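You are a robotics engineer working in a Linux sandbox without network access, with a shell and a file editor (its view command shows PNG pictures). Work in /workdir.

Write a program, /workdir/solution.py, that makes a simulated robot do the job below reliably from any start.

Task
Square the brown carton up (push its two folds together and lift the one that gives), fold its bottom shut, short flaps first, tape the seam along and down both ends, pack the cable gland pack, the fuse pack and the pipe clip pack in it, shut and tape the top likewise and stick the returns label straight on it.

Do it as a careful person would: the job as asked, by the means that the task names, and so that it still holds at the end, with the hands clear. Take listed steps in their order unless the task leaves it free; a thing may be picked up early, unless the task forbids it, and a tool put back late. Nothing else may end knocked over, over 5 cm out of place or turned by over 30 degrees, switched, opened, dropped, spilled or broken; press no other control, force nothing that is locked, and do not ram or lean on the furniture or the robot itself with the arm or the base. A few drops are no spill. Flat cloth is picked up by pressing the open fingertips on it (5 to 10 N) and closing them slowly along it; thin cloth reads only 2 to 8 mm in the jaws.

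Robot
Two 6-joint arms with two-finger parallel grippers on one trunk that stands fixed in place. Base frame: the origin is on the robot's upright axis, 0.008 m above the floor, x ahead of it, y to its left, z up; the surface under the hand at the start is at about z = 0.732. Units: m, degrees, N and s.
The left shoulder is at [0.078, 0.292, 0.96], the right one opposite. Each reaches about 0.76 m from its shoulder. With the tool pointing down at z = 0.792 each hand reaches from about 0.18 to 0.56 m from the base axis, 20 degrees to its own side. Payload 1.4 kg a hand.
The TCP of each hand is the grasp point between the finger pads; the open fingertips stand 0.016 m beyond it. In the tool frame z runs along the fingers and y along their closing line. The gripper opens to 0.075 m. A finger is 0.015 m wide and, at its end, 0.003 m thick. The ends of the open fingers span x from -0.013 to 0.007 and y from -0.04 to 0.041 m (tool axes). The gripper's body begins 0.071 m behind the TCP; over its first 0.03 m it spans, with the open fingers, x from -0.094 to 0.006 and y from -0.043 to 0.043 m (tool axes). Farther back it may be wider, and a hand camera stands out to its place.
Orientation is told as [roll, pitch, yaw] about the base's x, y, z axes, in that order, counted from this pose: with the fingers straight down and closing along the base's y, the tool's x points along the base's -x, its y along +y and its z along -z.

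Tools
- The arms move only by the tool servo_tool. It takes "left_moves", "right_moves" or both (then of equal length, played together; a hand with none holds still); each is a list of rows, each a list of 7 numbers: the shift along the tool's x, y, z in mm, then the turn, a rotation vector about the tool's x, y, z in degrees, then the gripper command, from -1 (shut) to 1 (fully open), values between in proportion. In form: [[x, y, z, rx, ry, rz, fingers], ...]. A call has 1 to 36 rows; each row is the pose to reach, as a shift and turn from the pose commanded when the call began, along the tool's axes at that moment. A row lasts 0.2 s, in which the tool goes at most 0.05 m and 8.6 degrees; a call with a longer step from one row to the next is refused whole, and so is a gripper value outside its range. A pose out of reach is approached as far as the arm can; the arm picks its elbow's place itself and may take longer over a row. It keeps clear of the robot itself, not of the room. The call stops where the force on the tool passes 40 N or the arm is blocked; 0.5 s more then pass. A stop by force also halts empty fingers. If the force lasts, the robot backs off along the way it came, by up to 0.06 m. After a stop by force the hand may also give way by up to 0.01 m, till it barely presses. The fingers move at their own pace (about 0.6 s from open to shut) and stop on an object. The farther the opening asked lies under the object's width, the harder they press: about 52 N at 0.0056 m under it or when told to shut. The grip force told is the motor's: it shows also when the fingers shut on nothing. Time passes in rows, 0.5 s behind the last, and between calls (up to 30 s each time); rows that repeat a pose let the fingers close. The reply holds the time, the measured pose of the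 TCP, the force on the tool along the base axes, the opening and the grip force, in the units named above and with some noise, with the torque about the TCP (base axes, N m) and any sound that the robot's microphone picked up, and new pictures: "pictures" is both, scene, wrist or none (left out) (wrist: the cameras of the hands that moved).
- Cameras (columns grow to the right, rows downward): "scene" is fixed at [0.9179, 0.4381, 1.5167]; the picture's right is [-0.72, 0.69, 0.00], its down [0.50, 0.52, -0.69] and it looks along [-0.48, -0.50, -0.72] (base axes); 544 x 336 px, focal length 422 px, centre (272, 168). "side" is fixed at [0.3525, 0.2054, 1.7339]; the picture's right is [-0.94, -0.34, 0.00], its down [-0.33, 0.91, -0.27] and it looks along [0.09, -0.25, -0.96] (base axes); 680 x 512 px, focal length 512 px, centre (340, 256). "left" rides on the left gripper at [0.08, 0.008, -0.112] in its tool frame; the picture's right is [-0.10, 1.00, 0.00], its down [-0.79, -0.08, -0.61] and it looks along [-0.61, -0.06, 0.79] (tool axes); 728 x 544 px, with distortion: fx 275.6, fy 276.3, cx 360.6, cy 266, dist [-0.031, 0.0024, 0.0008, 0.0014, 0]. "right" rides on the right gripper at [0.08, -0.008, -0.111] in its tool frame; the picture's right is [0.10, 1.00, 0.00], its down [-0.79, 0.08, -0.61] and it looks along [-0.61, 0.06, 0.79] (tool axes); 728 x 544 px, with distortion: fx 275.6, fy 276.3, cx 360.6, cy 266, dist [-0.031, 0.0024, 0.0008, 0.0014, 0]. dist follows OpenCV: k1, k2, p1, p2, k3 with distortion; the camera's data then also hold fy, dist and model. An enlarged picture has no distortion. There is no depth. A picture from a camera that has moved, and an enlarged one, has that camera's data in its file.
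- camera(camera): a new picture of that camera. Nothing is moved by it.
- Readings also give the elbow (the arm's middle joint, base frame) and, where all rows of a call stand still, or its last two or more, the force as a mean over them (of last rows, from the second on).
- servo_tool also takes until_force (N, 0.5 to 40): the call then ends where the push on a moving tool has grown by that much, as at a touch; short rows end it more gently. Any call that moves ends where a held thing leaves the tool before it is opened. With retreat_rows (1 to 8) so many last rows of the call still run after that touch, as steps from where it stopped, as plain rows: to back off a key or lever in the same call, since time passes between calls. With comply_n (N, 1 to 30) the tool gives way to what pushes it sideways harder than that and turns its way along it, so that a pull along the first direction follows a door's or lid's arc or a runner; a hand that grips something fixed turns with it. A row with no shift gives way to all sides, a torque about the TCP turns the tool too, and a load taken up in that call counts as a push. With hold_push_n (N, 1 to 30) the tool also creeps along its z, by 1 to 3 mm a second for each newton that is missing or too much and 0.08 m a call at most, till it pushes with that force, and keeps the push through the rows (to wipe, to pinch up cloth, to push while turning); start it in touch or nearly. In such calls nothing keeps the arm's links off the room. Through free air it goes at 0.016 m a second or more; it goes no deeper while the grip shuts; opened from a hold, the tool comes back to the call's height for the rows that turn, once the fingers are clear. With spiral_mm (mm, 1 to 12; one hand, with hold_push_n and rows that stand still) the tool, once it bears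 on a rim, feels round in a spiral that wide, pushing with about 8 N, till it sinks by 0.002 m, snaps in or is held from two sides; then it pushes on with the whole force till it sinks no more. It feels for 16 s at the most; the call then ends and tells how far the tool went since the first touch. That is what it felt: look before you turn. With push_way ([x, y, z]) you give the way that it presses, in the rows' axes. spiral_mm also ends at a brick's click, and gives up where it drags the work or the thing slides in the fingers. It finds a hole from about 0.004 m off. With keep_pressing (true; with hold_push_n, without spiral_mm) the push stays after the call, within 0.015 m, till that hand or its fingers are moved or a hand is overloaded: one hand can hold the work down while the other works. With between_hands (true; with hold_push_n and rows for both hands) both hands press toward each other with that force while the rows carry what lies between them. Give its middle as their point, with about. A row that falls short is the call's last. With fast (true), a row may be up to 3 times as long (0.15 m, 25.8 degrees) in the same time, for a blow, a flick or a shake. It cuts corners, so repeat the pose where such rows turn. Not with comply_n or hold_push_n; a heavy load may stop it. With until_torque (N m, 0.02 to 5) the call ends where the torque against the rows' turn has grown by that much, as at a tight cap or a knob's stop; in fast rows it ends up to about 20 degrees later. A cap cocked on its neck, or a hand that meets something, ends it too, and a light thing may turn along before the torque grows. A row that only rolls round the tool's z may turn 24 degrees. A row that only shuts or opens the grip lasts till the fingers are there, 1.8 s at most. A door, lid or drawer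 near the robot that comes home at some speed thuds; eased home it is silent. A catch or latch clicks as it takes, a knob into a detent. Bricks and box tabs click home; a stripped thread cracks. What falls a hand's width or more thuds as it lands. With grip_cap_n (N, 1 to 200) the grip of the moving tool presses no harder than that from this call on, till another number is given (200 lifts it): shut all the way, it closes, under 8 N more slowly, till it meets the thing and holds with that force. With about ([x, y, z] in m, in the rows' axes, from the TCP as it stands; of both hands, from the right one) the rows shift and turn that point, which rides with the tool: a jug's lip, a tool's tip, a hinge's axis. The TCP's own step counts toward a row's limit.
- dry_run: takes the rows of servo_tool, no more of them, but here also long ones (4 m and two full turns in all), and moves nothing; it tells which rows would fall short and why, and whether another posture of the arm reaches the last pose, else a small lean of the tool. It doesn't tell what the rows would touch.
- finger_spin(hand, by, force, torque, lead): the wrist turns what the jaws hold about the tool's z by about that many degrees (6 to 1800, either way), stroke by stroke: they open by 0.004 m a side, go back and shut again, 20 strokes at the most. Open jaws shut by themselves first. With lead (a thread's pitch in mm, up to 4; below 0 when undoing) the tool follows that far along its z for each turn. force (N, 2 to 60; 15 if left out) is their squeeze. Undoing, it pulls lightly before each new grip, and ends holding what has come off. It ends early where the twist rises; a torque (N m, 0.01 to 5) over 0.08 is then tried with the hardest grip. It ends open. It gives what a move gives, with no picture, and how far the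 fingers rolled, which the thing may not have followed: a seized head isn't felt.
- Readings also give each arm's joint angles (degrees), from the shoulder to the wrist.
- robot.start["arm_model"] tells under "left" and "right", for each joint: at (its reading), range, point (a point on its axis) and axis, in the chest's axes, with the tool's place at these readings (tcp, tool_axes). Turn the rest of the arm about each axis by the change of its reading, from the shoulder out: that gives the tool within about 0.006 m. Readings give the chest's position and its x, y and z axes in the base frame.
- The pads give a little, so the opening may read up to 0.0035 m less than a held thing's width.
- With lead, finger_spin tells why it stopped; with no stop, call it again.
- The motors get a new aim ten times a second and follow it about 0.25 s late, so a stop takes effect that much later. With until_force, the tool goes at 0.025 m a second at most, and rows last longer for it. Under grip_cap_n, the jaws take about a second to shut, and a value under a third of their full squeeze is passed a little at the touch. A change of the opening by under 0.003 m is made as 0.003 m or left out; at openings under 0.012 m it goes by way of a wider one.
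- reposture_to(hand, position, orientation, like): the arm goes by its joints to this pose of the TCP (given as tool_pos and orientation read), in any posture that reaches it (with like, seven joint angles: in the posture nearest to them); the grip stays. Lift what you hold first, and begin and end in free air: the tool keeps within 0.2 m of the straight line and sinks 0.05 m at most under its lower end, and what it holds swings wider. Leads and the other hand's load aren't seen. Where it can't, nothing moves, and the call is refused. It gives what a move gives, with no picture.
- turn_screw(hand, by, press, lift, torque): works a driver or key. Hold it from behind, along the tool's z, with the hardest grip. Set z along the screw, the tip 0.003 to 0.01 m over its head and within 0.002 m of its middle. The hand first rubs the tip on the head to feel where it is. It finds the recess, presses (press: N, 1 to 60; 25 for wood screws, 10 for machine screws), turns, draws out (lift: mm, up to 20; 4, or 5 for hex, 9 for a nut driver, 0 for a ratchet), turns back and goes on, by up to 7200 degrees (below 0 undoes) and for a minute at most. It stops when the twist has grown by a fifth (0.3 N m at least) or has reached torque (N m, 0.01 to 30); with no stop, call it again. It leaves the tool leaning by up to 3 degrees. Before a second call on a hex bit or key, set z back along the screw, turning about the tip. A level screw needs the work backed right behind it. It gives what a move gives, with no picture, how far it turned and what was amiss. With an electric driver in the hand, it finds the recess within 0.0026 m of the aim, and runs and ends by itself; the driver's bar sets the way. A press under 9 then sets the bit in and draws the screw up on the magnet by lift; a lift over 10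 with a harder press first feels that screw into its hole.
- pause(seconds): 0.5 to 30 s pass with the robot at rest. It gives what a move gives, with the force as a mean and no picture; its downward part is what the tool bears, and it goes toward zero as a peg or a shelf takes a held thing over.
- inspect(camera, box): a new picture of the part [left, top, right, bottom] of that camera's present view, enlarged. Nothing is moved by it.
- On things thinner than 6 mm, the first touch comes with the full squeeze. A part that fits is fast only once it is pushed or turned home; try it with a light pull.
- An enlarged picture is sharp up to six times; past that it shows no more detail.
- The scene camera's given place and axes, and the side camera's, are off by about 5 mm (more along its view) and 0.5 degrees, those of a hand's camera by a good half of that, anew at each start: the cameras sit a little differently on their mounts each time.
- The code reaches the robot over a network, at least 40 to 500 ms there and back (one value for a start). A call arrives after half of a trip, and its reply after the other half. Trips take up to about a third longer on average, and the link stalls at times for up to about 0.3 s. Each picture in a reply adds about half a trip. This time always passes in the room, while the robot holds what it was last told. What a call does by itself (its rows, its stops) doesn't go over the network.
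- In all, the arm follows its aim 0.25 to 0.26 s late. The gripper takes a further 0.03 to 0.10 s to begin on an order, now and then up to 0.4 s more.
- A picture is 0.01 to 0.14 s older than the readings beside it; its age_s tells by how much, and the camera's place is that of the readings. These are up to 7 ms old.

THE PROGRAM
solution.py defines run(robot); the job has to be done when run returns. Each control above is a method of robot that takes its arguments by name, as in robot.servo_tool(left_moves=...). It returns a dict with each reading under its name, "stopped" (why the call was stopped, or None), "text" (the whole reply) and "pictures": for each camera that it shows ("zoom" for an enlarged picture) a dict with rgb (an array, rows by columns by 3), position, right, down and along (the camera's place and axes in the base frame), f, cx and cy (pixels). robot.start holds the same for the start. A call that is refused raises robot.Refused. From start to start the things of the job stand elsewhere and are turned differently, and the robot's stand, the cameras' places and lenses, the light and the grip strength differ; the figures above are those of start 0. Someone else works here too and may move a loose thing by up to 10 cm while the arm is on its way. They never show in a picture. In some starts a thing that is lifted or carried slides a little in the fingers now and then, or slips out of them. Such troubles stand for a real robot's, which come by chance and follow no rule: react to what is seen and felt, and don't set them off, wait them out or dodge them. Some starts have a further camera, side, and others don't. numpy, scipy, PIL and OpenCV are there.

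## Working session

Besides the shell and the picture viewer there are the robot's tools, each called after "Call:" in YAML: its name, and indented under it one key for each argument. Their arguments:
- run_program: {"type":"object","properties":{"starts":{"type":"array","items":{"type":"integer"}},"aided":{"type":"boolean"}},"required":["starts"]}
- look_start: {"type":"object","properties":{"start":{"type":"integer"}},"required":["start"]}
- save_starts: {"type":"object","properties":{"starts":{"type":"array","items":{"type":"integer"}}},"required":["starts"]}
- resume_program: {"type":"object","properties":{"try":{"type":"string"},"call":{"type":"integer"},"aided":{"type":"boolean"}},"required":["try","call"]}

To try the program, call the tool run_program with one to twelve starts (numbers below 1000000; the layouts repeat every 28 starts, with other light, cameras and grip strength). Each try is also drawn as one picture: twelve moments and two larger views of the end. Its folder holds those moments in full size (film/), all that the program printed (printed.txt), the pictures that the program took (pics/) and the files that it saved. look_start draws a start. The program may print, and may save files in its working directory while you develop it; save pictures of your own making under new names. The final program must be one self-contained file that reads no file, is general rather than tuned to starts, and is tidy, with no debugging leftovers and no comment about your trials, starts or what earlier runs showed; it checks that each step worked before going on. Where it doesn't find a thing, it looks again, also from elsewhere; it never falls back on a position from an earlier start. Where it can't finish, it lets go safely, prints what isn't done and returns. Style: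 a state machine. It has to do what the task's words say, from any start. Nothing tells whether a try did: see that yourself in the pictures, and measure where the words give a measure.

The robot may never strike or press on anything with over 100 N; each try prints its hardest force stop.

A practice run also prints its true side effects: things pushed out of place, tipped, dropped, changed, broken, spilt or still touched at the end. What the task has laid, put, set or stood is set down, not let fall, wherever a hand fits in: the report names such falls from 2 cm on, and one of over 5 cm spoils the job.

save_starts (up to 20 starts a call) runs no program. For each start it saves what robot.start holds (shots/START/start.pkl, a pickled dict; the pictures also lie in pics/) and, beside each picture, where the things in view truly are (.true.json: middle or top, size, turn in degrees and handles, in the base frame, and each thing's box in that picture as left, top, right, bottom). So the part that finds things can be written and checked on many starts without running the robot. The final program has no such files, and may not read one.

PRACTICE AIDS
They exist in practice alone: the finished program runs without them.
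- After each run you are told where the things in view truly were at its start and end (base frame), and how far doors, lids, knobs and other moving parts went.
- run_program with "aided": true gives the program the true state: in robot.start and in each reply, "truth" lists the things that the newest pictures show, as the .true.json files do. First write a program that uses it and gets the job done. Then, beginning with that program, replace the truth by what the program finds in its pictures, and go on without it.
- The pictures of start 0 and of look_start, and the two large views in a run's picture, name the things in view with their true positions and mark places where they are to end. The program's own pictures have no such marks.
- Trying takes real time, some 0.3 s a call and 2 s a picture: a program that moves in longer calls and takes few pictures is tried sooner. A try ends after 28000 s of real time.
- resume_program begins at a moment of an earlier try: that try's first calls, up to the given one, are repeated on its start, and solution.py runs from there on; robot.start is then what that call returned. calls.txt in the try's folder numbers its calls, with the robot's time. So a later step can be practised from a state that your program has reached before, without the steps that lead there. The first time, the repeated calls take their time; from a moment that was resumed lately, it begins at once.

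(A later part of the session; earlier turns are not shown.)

```bash
cd /workdir && python3 --version && wc -l core.py plan.py see.py room.py step?.py job?.py dev.py dry.py
```

```text
Python 3.13.15
   474 core.py
   148 plan.py
   256 see.py
   240 room.py
   190 step1.py
   103 step2.py
    77 step3.py
    39 step4.py
    32 step5.py
   259 job0.py
   138 job1.py
    92 job2.py
   122 job3.py
    67 job4.py
    74 job5.py
    81 job9.py
   106 dev.py
    48 dry.py
  2546 total
```

```bash
cd /workdir && cat step1.py
```

```text
# ---------------------------------------------------------------- taking things up and putting them down

Holds = namedtuple('Holds', 'taken held cost')


def backed(poses, by=0.06):
    return poses @ pose(-by * Z)


def way_out(arm, by=0.06):
    """A pose back along the fingers, or more upward where the arm's limits are in the way."""
    poses = np.array([shifted(arm.goal, by * unit(up * Z - arm.goal[:3, 2])) for up in (0, 0.5, 1, 2, 4)])
    return poses[np.minimum(arm.leeway(poses), 2).argmax()]


def pack_holds(pack, tilts=range(-60, 61, 10), along=0.0):
    """Ways to take a pack across its width. Taken with the jaws askew, it rights itself between them."""
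    ways = [(yaw, tilt, roll) for yaw in (0, 180) for tilt in tilts for roll in (-20, -10, 0, 10, 20)]
    tip = max(0.006, pack.size[2] - 0.024) * Z
    held = np.array([at(tip + along * cos(yaw) * X, rot(Z, yaw) @ rot(Y, tilt) @ DOWN)[0] for yaw, tilt, _ in ways])
    taken = np.array([shifted(turned(T, tip, X, roll), max(0, 0.04 * sin(abs(roll)) + 0.003 - tip[2]) * Z)
                      for T, (_, _, roll) in zip(held, ways)])
    return Holds(taken, held, np.array([(tilt / 50) ** 2 + (roll / 400 / pack.size[2]) ** 2 for _, tilt, roll in ways]))


def plan_carry(arm, thing, holds, spots, around, cost=0.0):
    """How to take a thing and where of the spots to put it: the tool in its frame, taking and holding, and the spot."""
    gap = thing.load.gap
    taking = rate_holds(arm, thing.T @ holds.taken, around, gap, holds.cost)
    good = np.flatnonzero(taking < taking.min() + 2.5)
    putting = rate_holds(arm, (spots[:, None] @ holds.held[good]).reshape(-1, 4, 4), around, gap,
                         np.add.outer(cost + np.zeros(len(spots)), taking[good]).ravel())
    spot, k = divmod(putting.argmin(), len(good))
    return holds.taken[good[k]], holds.held[good[k]], spots[spot]


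def plan_aside(arm, room, pack, work, claimed, around):
    """A plan to put a pack clear of the claimed points, where it is easy to take for packing."""
    spots = places(np.arange(0.2, 0.62, 0.02), np.arange(0.0, 0.66, 0.02), range(-75, 76, 15), room.z)
    outline = grid((-0.05, -0.04), (0.05, 0.04), 0.02, 0.01).reshape(-1, 3)
    free = np.minimum(spacing(spots, outline, around[1:] + [Balls(np.insert(claimed, 3, 0.01, 1))]), room.inset(spots[:, :3, 3]) - 0.05)
    good = (free > 0.008) & (app(inv(room.edge), spots[:, :3, 3])[:, 1] < 0.6)
    cost = rate_holds(arm, spots[good] @ pack_holds(pack, [-40]).held[0], room.around(pack) + [Block(work, (0.23, 0.16, 0.36))], OPEN,
                      2 * np.exp(-free[good] / 0.02))
    best = np.argsort(cost)[:min(120, np.isfinite(cost).sum())]
    spots = np.concatenate([spots[good][best] @ pose(R=rot(Z, turn)) for turn in (0, 180)])
    return plan_carry(arm, pack, pack_holds(pack), spots, around, np.tile(cost[best], 2))


# ---------------------------------------------------------------- squaring the carton and standing it up

LYING, SQUEEZE = pose((-0.02, 0, 0.079), rot(X, 90)), 7


def at_folds(corner, roll=0.0, foot=0.035, off=0.0, slants=(0, 0), gap=0.011):
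    """The two tools at the folds of the opening carton, in the frame of the flat one. The carton is opened by
    `corner` and rolled about its lowest hinge, which lies at `foot`. While it is flat the trailing fingers stand
    on the table, which puts the leading ones at the height of the folds."""
    hinge = np.array([foot, 0, BOARD])
    folds = hinge + LENGTH * (sin(roll) * Z - cos(roll) * X), hinge + WIDTH * (cos(corner - roll) * X + sin(corner - roll) * Z)
    across, notched = unit(folds[1] - folds[0]), ramp(corner, 20, 70)
    left = rot(Z, slants[0] / 3) @ rot(X, slants[0]) @ rot(Y, -np.interp(corner, [30, 70, 140], [20, 35, 48]))
    right = rot(X, slants[1]) @ rot(Y, np.interp(corner, [0, 70, 140], [25, 50, 58]))
    return (at(folds[0] - (0.003 + off) * across, left @ aim(-Z, x=-Y), TIP + [0.005, -0.003, 0])[0],
            at(folds[1] + (0.002 - 0.006 * notched + off) * across, right @ aim(-Z, x=-Y), TIP + [0.005, (0.003 + gap / 2) * (1 - notched), 0])[0])


def overfolded(corner):
    """The roll that keeps the folds level while the carton is folded past square, and where its foot is then."""
    return corner, 0.6 * max(0, corner - 70), np.interp(corner, [70, 140], [0.035, 0.06])


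def stand_path(carton, work):
    """The carton on its way to stand at the work place, with its seam level. Hanging by its flap it droops, so
    it is turned a little past upright."""
    B, path = carton.B, []
    turn = wrap(heading(work[:, 0]) - heading(B[:, 0]))
    roll = heading((B[:3, :3].T @ rot(Z, -turn) @ work[:3, 1])[1:])
    for t, past, lift in ((0, 0, 0), (0.25, 0, 0.015), (0.5, 0, 0.025), (0.8, 0, 0.025), (1, 6, 0.02), (1, 3.5, 0)):
        R = rot(Z, turn * t) @ B[:3, :3] @ rot(X, roll * t - past)
        foot = min(R[2] @ (0, y, z) for y in (-0.079, 0.079) for z in carton.ends())
        path.append(pose((*blend(B, work, t)[:2, 3], work[2, 3] + lift - foot), R))


def plan_stand(arm, path, corner, around):
    """The tool holds the upper long flap along the path. It comes at it a little from above."""
    ways, slants = [], np.arange(-60, 1, 10)
    for slant in slants:
        poses = path @ flap_frame(pose(), 1, 0, corner) @ pose((0, 0.075 * cos(corner), 0.057), rot(X, slant) @ aim(-Z, x=Y))
        poses[0] = turned(poses[0], poses[0, :3, 3], path[0, :3, 0], -12)
        ways.append([shifted(poses[0], 0.05 * path[0, :3, 2]), *poses, backed(poses[-1], 0.07)])
    return Options(arm, ways, [around] * len(ways[0]), 0.05, (slants / 50) ** 2).best()


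def plan_place(room):
    """Where the carton is best stood to be worked on."""
    spots = places(np.arange(0.38, 0.55, 0.005), np.arange(-0.2, -0.02, 0.005), (-43, -46, -49), room.z)
    off = (spots[:, :2, 3] - [0.435, -0.09]) / [0.03, 0.04]
    cost = dot(off, off) + ((heading(spots[:, :, 0].T) + 46) / 4) ** 2
    outline = rim(0.228, 0.158, 0.03)
    for thing, wanted in ((room.leaflet, 0.06), (room.label, 0.08)):
        cost += np.exp((wanted - spacing(spots, outline, [thing.block()])) / 0.02)
    cost += np.exp((0.115 - room.inset(spots[:, :3, 3])) / 0.015)
    return spots[cost.argmin()]


def rate_squaring(arms, spots, around):
    """For each place of the flat carton, the cost of squaring it there and the slants of the two tools."""
    slants = np.arange(0, 31, 10)
    stages = np.array([[at_folds(*stage, slants=(slant, slant)) for stage in
                        ((2, 0, 0.035, 0.012), (70,), overfolded(135), (85, 0, 0.09, 0.03))] for slant in slants])
    costs = np.array([Options(arm, (spots[:, None, None] @ stages[:, :, k]).reshape(-1, 4, 4, 4), [around[1:]] * 4, 0.015,
                              np.tile((slants / 22) ** 2, len(spots)), 5000, False).rating.reshape(len(spots), -1)
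                      for k, arm in enumerate(arms)])
    return costs.min(2).sum(0), slants[costs.argmin(2)].T


def plan_layout(arms, room, work):
    """The path along which the flat carton is slid to where it can be squared and stood up (one pose if it lies
    there), and the points of the table that all this claims."""
    F, around = room.flat.T, room.around(*room.packs)
    things = [thing.block() for thing in (room.leaflet, room.label, room.gun)]
    outline, overhang = rim(0.374, 0.253, 0.01), [Block(room.label.T, (0.076, 0.114, 1))]
    claim = np.vstack([outline, rim(0.5, 0.08, 0.01)])
    spots = places(work[0, 3] + np.arange(-0.08, 0.07, 0.02), np.arange(-0.24, 0.05, 0.02), range(-110, -59, 10), room.z)
    free = np.minimum(spacing(spots, outline, things), spacing(spots, outline, overhang))
    spots = np.array([F, *spots[(free > 0.02) & (room.inset(spots[:, :3, 3]) > 0.12)]])
    cost = rate_squaring(arms, spots, around)[0] + [2 * (T != F).any() + np.dot(apart(T, F), [5, 0.02]) for T in spots]
    cost += 1.5 * sum(spacing(spots, claim, [pack.block()]) < 0.015 for pack in room.packs)
    least, best = min(0.012, spacing(F, outline, things) - 0.002), (np.inf,)
    for k in np.argsort(cost):
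        if cost[k] >= best[0]:
            break
        stand = stand_path(Carton(spots[k] @ LYING), work)
        slides = [np.array([shifted(blend(F, spots[k], t), -swerve * np.sqrt(4 * t * (1 - t)) * room.edge[:3, 0])
                            for t in np.linspace(0, 1, 7 if k else 1)]) for swerve in (0, 0.03, 0.06)]
        slides = [path for path in slides if spacing(path, outline, things).min() > least]
        with suppress(Setback):
            total = (cost[k] + plan_stand(arms[0], stand, 90, around).cost
                     + np.exp((0.012 - spacing(stand, cuboid((0.25, 0.158, 0.253)), around[1:])) / 0.008).sum())
            if slides and total < best[0]:
                points = [app(T, outline) for T in slides[0]] + [app(spots[k], claim), app(work, grid((-0.2, -0.12), (0.2, 0.12), 0.04, 0.01))]
                best = total, slides[0], np.vstack([p.reshape(-1, 3) for p in points])
    if len(best) == 1:
        raise Setback('there is no room to square the carton')
    return best[1:]


def plan_slide(arms, path, points, obstacles):
    R, off = gripping(-Z, 61)
    options = [Options(arm, at([app(T, point) for T in path] + [app(path[0], point + 0.03 * Z)], R),
                       [obstacles] * (len(path) + 1), 0, 2 * off) for arm, point in zip(arms, points)]
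    return [plan._replace(poses=plan.poses[:-1]) for plan in (together(*options) if len(arms) == 2 else [options[0].best()])]


def plan_lift(arms, carton, there, pivot, high, around):
    """Two fingertips on the end walls are an axle by which the carton is lifted. Returns the axle's path and their plans."""
    ends = [pose(app(T, pivot), rot(Z, heading(T[:, 0]))) for T in (carton.B, there)]
    path = [ends[0]] * 2 + [shifted(T, (high - T[2, 3]) * Z) for T in ends] + [ends[1]] * 2
    top, options = np.concatenate(carton.pieces())[:, 2].max() - ends[0][2, 3] + 0.015, []
    for arm in arms:
        R, off = gripping(arm.sign * (ends[0] + ends[1])[:3, 0], 68)
        points = [app(T, -arm.sign * (0.115 + gap) * X) for T, gap in zip(path, (0.025, 0, 0, 0, 0, 0.025))]
        free = arm.leeway(arm.pressing(at(points[1:-1], R), arm.sign * SQUEEZE * ends[0][:3, 0])).min(1)
        options.append(Options(arm, at(points, R), [around + [Block(T, (0.228, 0.32, 0.3), (top - 0.15) * Z)] for T in path], 0,
                               2 * off + 3 * np.exp(-free.clip(-20) / 3)))
    return path, together(*options)


def in_reach(arm, room, pack):
    holds = pack_holds(pack)
    with suppress(Setback):
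        return rate_holds(arm, pack.T @ holds.taken, room.around(pack), OPEN, holds.cost).min() < 5


def rate_holds(arm, poses, around, gap, cost):
    return Options(arm, np.stack([backed(poses), poses], 1), [around] * 2, gap, cost).rating


def plan_draw(room, pack, obstacles):
    """A straight path that brings a pack nearer to the left arm."""
    home = np.array([0.35, 0.3, room.z]) - pack.T[:3, 3]
    paths = np.array([[shifted(pack.T, t * rot(Z, turn) @ unit(home)) for t in np.linspace(0, length, 6)]
                      for turn in range(-60, 61, 10) for length in (0.06, 0.1, 0.14, 0.18)])
    ends = paths[:, -1, :3, 3]
    free = np.minimum(spacing(paths[:, 1:], rim(*pack.size[:2], 0.01), obstacles).min(1), room.inset(ends) - 0.05)
    return paths[(np.linalg.norm(ends - pack.T[:3, 3] - home, axis=1) + 0.1 * np.exp(-free / 0.01)).argmin()]
```

```bash
cd /workdir && cat job1.py step4.py job4.py job9.py
```

```text
class Squaring(Looking):
    """From the flat carton to the tube that stands bottom up."""

    def arrange(self):
        """Makes room: puts packs aside and slides the flat carton to where both hands can get at its folds."""
        room, body = self.room, self.body
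        if self.carton and self.glimpse():
            return self.stand
        self.carton, self.work = None, plan_place(room)
        for _ in range(4):
            self.sight(room.flat)
            path, claimed = plan_layout(body.arms, room, self.work)
            for pack in room.packs:
                if pack.block().distance(claimed).min() < 0.01:
                    self.put_aside(pack, claimed)
            if len(path) == 1:
                return self.square
            across = 0.1 * path[3, 1, :3]
            self.slide(body.arms, path, [0.01 * Z + across, 0.011 * Z - across], room.around())
            room.flat.T = path[-1]
        raise Setback('the flat carton does not slide into place')

    def square(self):
        """Pushes the folds together, lifts the right one, and folds the carton well past square, since it springs back.
        With each attempt the right finger meets its fold at another height."""
        body, room = self.body, self.room
        slants, gap = rate_squaring(body.arms, room.flat.T[None], room.around(*room.packs))[1][0], next(self.fold_gaps)

        def ways(stage, force, down=(0, 0), raised=0.0):
            A, B = (room.flat.T @ T for T in at_folds(*stage, slants=slants, gap=gap))
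            push = force * unit(app(B, TIP) - app(A, TIP))
            return (Way(A, push * [1, 1, 0] - down[0] * Z, 0),
                    Way(shifted(B, raised * Z), -push - down[1] * Z, np.interp(stage[0], [20, 45], [gap, 0.025])))

        def squeeze(*steps, speed=0.06):
            for step in steps:
                body.move(*ways(*step), speed=speed)
                if max(np.linalg.norm(arm.error()) for arm in body.arms) > 0.045:
                    raise Setback('a finger has slipped off its fold')
            return np.linalg.norm(app(self.left.T, TIP) - app(self.right.T, TIP))

        def let_go():
            body.move(*(backed(arm.goal, 0.05) for arm in body.arms), speed=0.1)

        flat, beside = (2,), (2, 0, 0.035, 0.009)
        self.bring({arm: Way(shifted(way.T, 0.04 * Z), gap=way.gap) for arm, way in zip(body.arms, ways(beside, 0))})
        if not self.sight(room.flat):
            return self.arrange
        span = squeeze((beside, 0), (beside, 0, (4, 3)), (flat, 8, (4, 3)), (flat, 12, (5, 4)), speed=0.05)
        squeeze((flat, 14, (5, -1), 0.02), (flat, 21, (6, -1), 0.03), speed=0.04)
        if squeeze(((18,), 20, (5, 0)), ((26,), 16, (4, 0)), ((34,), 13, (4, 0))) > span - 0.018:
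            squeeze(((18,), 13, (4, 0)), (flat, 10), (beside, 0))
            let_go()
            raise Setback('the carton has not opened')
        squeeze(((45,), 9, (4, 0)), ((57,), 6, (4, 0)), ((70,), 5, (3, 0)))
        squeeze(*((overfolded(corner), 5, (-0.5, -0.5)) for corner in (90, 110, 125, 140)), speed=0.08)
        body.wait(8)
        squeeze(((120, 22, 0.08), 3), ((97, 0, 0.09), 1.5), ((88, 0, 0.09), 0.5), ((80, 0, 0.09, 0.012), 0))
        let_go()
        self.carton = Carton(room.flat.T @ LYING)
        self.locate()
        if abs(self.carton.corner - 90) < 15:
            self.done.add('square the carton')
        return self.stand

    def stand(self):
        """Takes the lying carton by its upper flap and stands it on its other end."""
        if self.carton.B[2, 2] > 0.5:
            return self.take_pack if self.carton.upper_end() == 'top' else self.turn_gun
        self.lift_by_flap()
        return self.stand

    def lift_by_flap(self):
        body, arm, carton = self.body, self.left, self.carton
        path = stand_path(carton, self.work)
        poses, balls, _ = plan_stand(arm, path, carton.corner, self.room.around())
        self.stand_by(self.right, [Balls(balls.reshape(-1, 4))] + [block for B in path for block in carton.at(B).blocks()])
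        body.travel(arm, poses[0], self.obstacles(), 0.05)
        if self.moved():
            return
        body.go(arm, [poses[1], Way(shifted(poses[1], 0.005 * Z), gap=0.018)], speed=0.1)
        if body.grip(arm, 0, 40) < 0.001:
            raise Setback('the flap was missed')
        arm.carry(1.0, app(inv(poses[2]), path[1, :3, 3]))
        standing = shifted(self.work, -carton.ends()[0] * Z)
        carton.others = [standing, carton.B]
        body.go(arm, list(poses[2:-2]), speed=0.12)
        body.settle(arm)
        body.go(arm, poses[-2], speed=0.04)
        carton.B = standing
        arm.carry()
        body.go(arm, [poses[-2], Way(poses[-2], gap=0.012)], rest=3)
        body.grip(arm, 0.05)
        body.go(arm, poses[-1], speed=0.1)
        self.locate()

    def lift_by_walls(self, pivot, height, there):
        """Both hands lift the carton between two fingertips, under which it is free to swing, and set it down in a new pose."""
        body, carton = self.body, self.carton
        path, plans = plan_lift(body.arms, carton, there, pivot, self.room.z + height, self.room.around())

        def lead(k, squeeze, lift=0.0, speed=0.06):
            body.move(*(Way(plan.poses[k], arm.sign * squeeze * path[k][:3, 0] + lift * Z) for arm, plan in zip(body.arms, plans)), speed=speed)
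            if max(np.linalg.norm(arm.error()) for arm in body.arms) > 0.016:
                body.move(*(shifted(arm.goal, -0.03 * arm.sign * path[k][:3, 0]) for arm in body.arms), speed=speed)
                body.clear(*body.arms)
                raise Setback('the carton has slipped from between the hands')

        self.bring({arm: Way(plan.poses[0], gap=0) for arm, plan in zip(body.arms, plans)})
        if self.moved():
            return
        body.settle(*body.arms)
        for squeeze in (0, 3, SQUEEZE):
            lead(1, squeeze)
        carton.others = [there, pose((*there[:2, 3], carton.B[2, 3]), carton.B[:3, :3])]
        for k in (2, 3, 4):
            lead(k, SQUEEZE, 0.5, 0.04)
        carton.B = there
        for k, squeeze in ((4, 3), (4, 0), (5, 0)):
            lead(k, squeeze)
        for arm in body.arms:
            self.rest(arm, self.obstacles())
        self.locate()

    def centre(self, loose=()):
        """Finds the standing carton, and brings it back to the work place if it has strayed."""
        for _ in range(3):
            B = self.locate(loose)
            if np.linalg.norm((B - self.work)[:2, 3] - [0.01, 0]) < 0.04 and -7 < heading(B[:, 0]) - heading(self.work[:, 0]) < 10:
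                break
            if self.carton.lower == OPENED and max(self.carton.upper) < 30:
                self.lift_by_flap()
            else:
                height = -self.carton.ends()[0]
                self.lift_by_walls(0.02 * Z, height + 0.023, shifted(self.work, height * Z))
        return self.carton.B


# ---------------------------------------------------------------- turning the carton over and packing it

PIVOT, ON_ITS_SIDE = (0, 0.055, 0.014), pose((0, 0.03, 0.079), rot(Z, -12) @ rot(X, 90))
FLOOR = -0.045
Berth = namedtuple('Berth', 'across lean height')
BERTHS = {'cable gland pack': Berth(0.039, 20, 0), 'pipe clip pack': Berth(-0.032, -10, 0), 'fuse pack': Berth(0.004, 0, 0.039)}


def packing_holds(pack):
    return pack_holds(pack, (-50, -40, -30), pack.size[0] / 2 - 0.022)


def way_in(arm, B, pack, held):
    """Poses of the tool from above the open carton down to a pack's berth. The hand only just fits in: it goes
    down midway between the end walls, and leans to lay the pack to one side."""
    across, lean, height = BERTHS[pack.name]
    facing, tilt = rot(Z, heading(-held[:, 0])), np.degrees(np.arccos(-held[2, 2]))
    corners = cuboid(pack.size, pack.middle)
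    outline = np.vstack([corners, app(held, [(-0.096, 0, -0.05), (0.099, 0, -0.134)])])

    def tool(least_tilt, up):
        R = rot(X, lean) @ rot(Y, min(0, tilt - least_tilt)) @ facing
        along = outline @ R[0]
        return pose((0.002 - (along.max() + along.min()) / 2, across - min(up, 0.045) * sin(lean),
                     FLOOR + height + up - (corners @ R[2]).min()), R) @ held

    return B @ [tool(55, 0.19 - height), tool(48, 0.11 - height), tool(42, 0.045), tool(40, 0)]


def plan_packing(arm, room, pack, carton):
    holds, around = packing_holds(pack), room.around(*room.packs)
    ways = [way_in(arm, carton.B, pack, held) for held in holds.held]
    cost = Options(arm, ways, [around] * 4, pack.size[1], holds.cost + 6 * (holds.held[:, 2, 2] + cos(45)) ** 2).rating
    cost = rate_holds(arm, pack.T @ holds.taken, room.around(pack) + carton.blocks(), OPEN, cost)
    if cost.min() > 6:
        raise Setback('the %s lies awkwardly' % pack.name)
    return holds.taken[cost.argmin()], holds.held[cost.argmin()], None


class Packing(Taping):
    """Turning the carton over and filling it."""

    def turn_over(self):
        """From here on the carton's frame points to its top."""
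        self.carton = Carton(self.carton.B @ pose(R=rot(X, 180)), 180 - self.carton.corner, OPENED, SHUT)
        return self.turn

    def turn(self):
        """Lifted off its middle, the carton swings round by a quarter turn."""
        distance, angle = apart(self.carton.B, self.work @ ON_ITS_SIDE)
        if distance < 0.035 and angle < 12:
            return self.stand
        self.lift_by_walls(PIVOT, 0.185 if angle > 60 else 0.16, self.work @ ON_ITS_SIDE)
        return self.turn

    def take_pack(self):
        arm, room = self.left, self.room
        pack = next((pack for pack in room.packs if 'pack the ' + pack.name not in self.done), None)
        if pack is None:
            return self.fold_short_flaps
        self.centre()
        try:
            plan_packing(arm, room, pack, self.carton)
        except Setback:
            self.put_aside(pack, app(self.carton.B, rim(0.3, 0.24, FLOOR)))
        self.fetch(arm, pack, lambda: plan_packing(arm, room, pack, self.carton))
        return self.stow_pack

    def stow_pack(self):
        body, arm, B = self.body, self.left, self.carton.B
        pack = next(pack for pack in self.room.packs if pack.held is not None)
        self.rest(self.right, self.obstacles(), 10)
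        body.travel(arm, way_in(arm, B, pack, pack.held)[0], self.obstacles())
        self.check_hold(arm, pack)
        if self.moved():
            return self.stow_pack
        poses = list(way_in(arm, B, pack, pack.held))
        for k, T in enumerate(poses[:-1]):
            body.go(arm, T, speed=0.06)
            if np.linalg.norm(arm.error()) > 0.018:
                body.go(arm, poses[k::-1], speed=0.06)
                raise Setback('the hand does not go into the carton')
            body.settle(arm, tries=2)
        body.go(arm, [poses[-1], Way(poses[-1], -1.5 * Z)], speed=0.04)
        if arm.error()[2] > 0.02:
            body.go(arm, poses[::-1], speed=0.06)
            raise Setback('the %s does not go down into the carton' % pack.name)
        arm.carry()
        pack.T, pack.held = arm.T @ inv(pack.held), None
        body.go(arm, arm.goal)
        body.grip(arm, pack.size[1] + 0.007)
        body.go(arm, poses[-2::-1], speed=0.06)
        if not self.inside(pack):
            raise Setback('the %s is not in the carton' % pack.name)
        return self.take_pack

    def inside(self, pack):
        """Looks into the carton from above, and counts a pack as packed if it shows there."""
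        self.rest(self.left, self.obstacles(), -20)
        self.look_at(self.right, app(self.carton.B, 0.03 * X), (0.33, 0.38), 0.97)
        amount = self.eyes.view('right').read(pack.colour, app(self.carton.B, grid((-0.1, -0.07), (0.1, 0.07), 0.005, 0)))[0]
        if amount.sum() * 0.005 ** 2 > 0.15 * pack.size[0] * pack.size[1]:
            self.done.add('pack the ' + pack.name)
        return 'pack the ' + pack.name in self.done


# The states in their order. A setback sends the job back to the first one of its line.
STAGES = [('survey', 'measure'), ('arrange', 'square'), ('stand',), ('turn_gun',), ('fold_short_flaps',), ('fold_long_flaps',),
          ('take_gun', 'cover', 'start_tape', 'finish_tape'), ('park_gun',), ('turn_over',), ('turn',), ('take_pack', 'stow_pack'),
          ('return_gun',), ('take_label', 'lay_label', 'press_label', 'check_label')]
TASKS = ['square the carton', 'fold the bottom', 'tape the bottom', 'pack the cable gland pack', 'pack the fuse pack',
         'pack the pipe clip pack', 'fold the top', 'tape the top', 'put the tape gun back', 'stick the label on straight']
MOST_ENTRIES, MOST_SETBACKS = 16, 4


class Job(Labelling):
    """The state machine. Each state is a method that returns the next one."""

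    def run(self, state):
        entries, setbacks = Counter(), Counter()
        while state:
            name = state.__name__
            entries[name] += 1
            try:
                if entries[name] > MOST_ENTRIES:
                    raise Setback('this step is not getting anywhere')
                state = self.enter(state)
            except (Setback, self.body.robot.Refused) as setback:
                print('%s: %s' % (name, setback))
                setbacks[name] += 1
                go_on = self.recover() and setbacks[name] < MOST_SETBACKS
                state = go_on and getattr(self, next(stage[0] for stage in STAGES if name in stage))
        left = [task for task in TASKS if task not in self.done]
        print('Not done: %s.' % ', '.join(left) if left else 'The job is done.')

    def enter(self, state):
        return state()

    def recover(self):
        """Returns whether the hands could be brought clear."""
        for _ in range(3):
            try:
                self.come_away()
                return True
            except (Setback, self.body.robot.Refused) as setback:
                print('recover: %s' % setback)
        return False

    def come_away(self):
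        """Both hands stop pressing, put back what they hold and go to rest. What they have lost is looked for."""
        body, room = self.body, self.room
        if self.work is None:
            return
        body.move(*(arm.goal for arm in body.arms))
        self.retrace()
        for thing in [room.gun] + room.packs:
            if thing.held is not None:
                self.put(self.right if thing is room.gun else self.left, thing, thing.T)
        thing, self.lost = self.lost, None
        if thing and not (thing in room.packs and self.carton and self.inside(thing)):
            self.sight(thing)

    def retrace(self):
        """The hands go back the way they came since they were last in free air. From there the empty ones go to rest."""
        body, busy = self.body, list(self.body.arms)
        trail, body.trail = body.trail, []
        try:
            while busy and trail:
                for arm in [arm for arm in busy if trail[-1].get(arm, 0) is None]:
                    if arm.order:
                        arm.carry()
                    if not arm.weight:
                        self.rest(arm, self.obstacles())
                    busy.remove(arm)
                ways = {arm.name: way for arm, way in trail.pop().items() if arm in busy}
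                if ways:
                    body.move(**ways, speed=0.08)
        finally:
            body.trail = trail
            body.clear(*(arm for arm in body.arms if arm not in busy))


def run(robot):
    job = Job(robot)
    job.run(job.survey)
```

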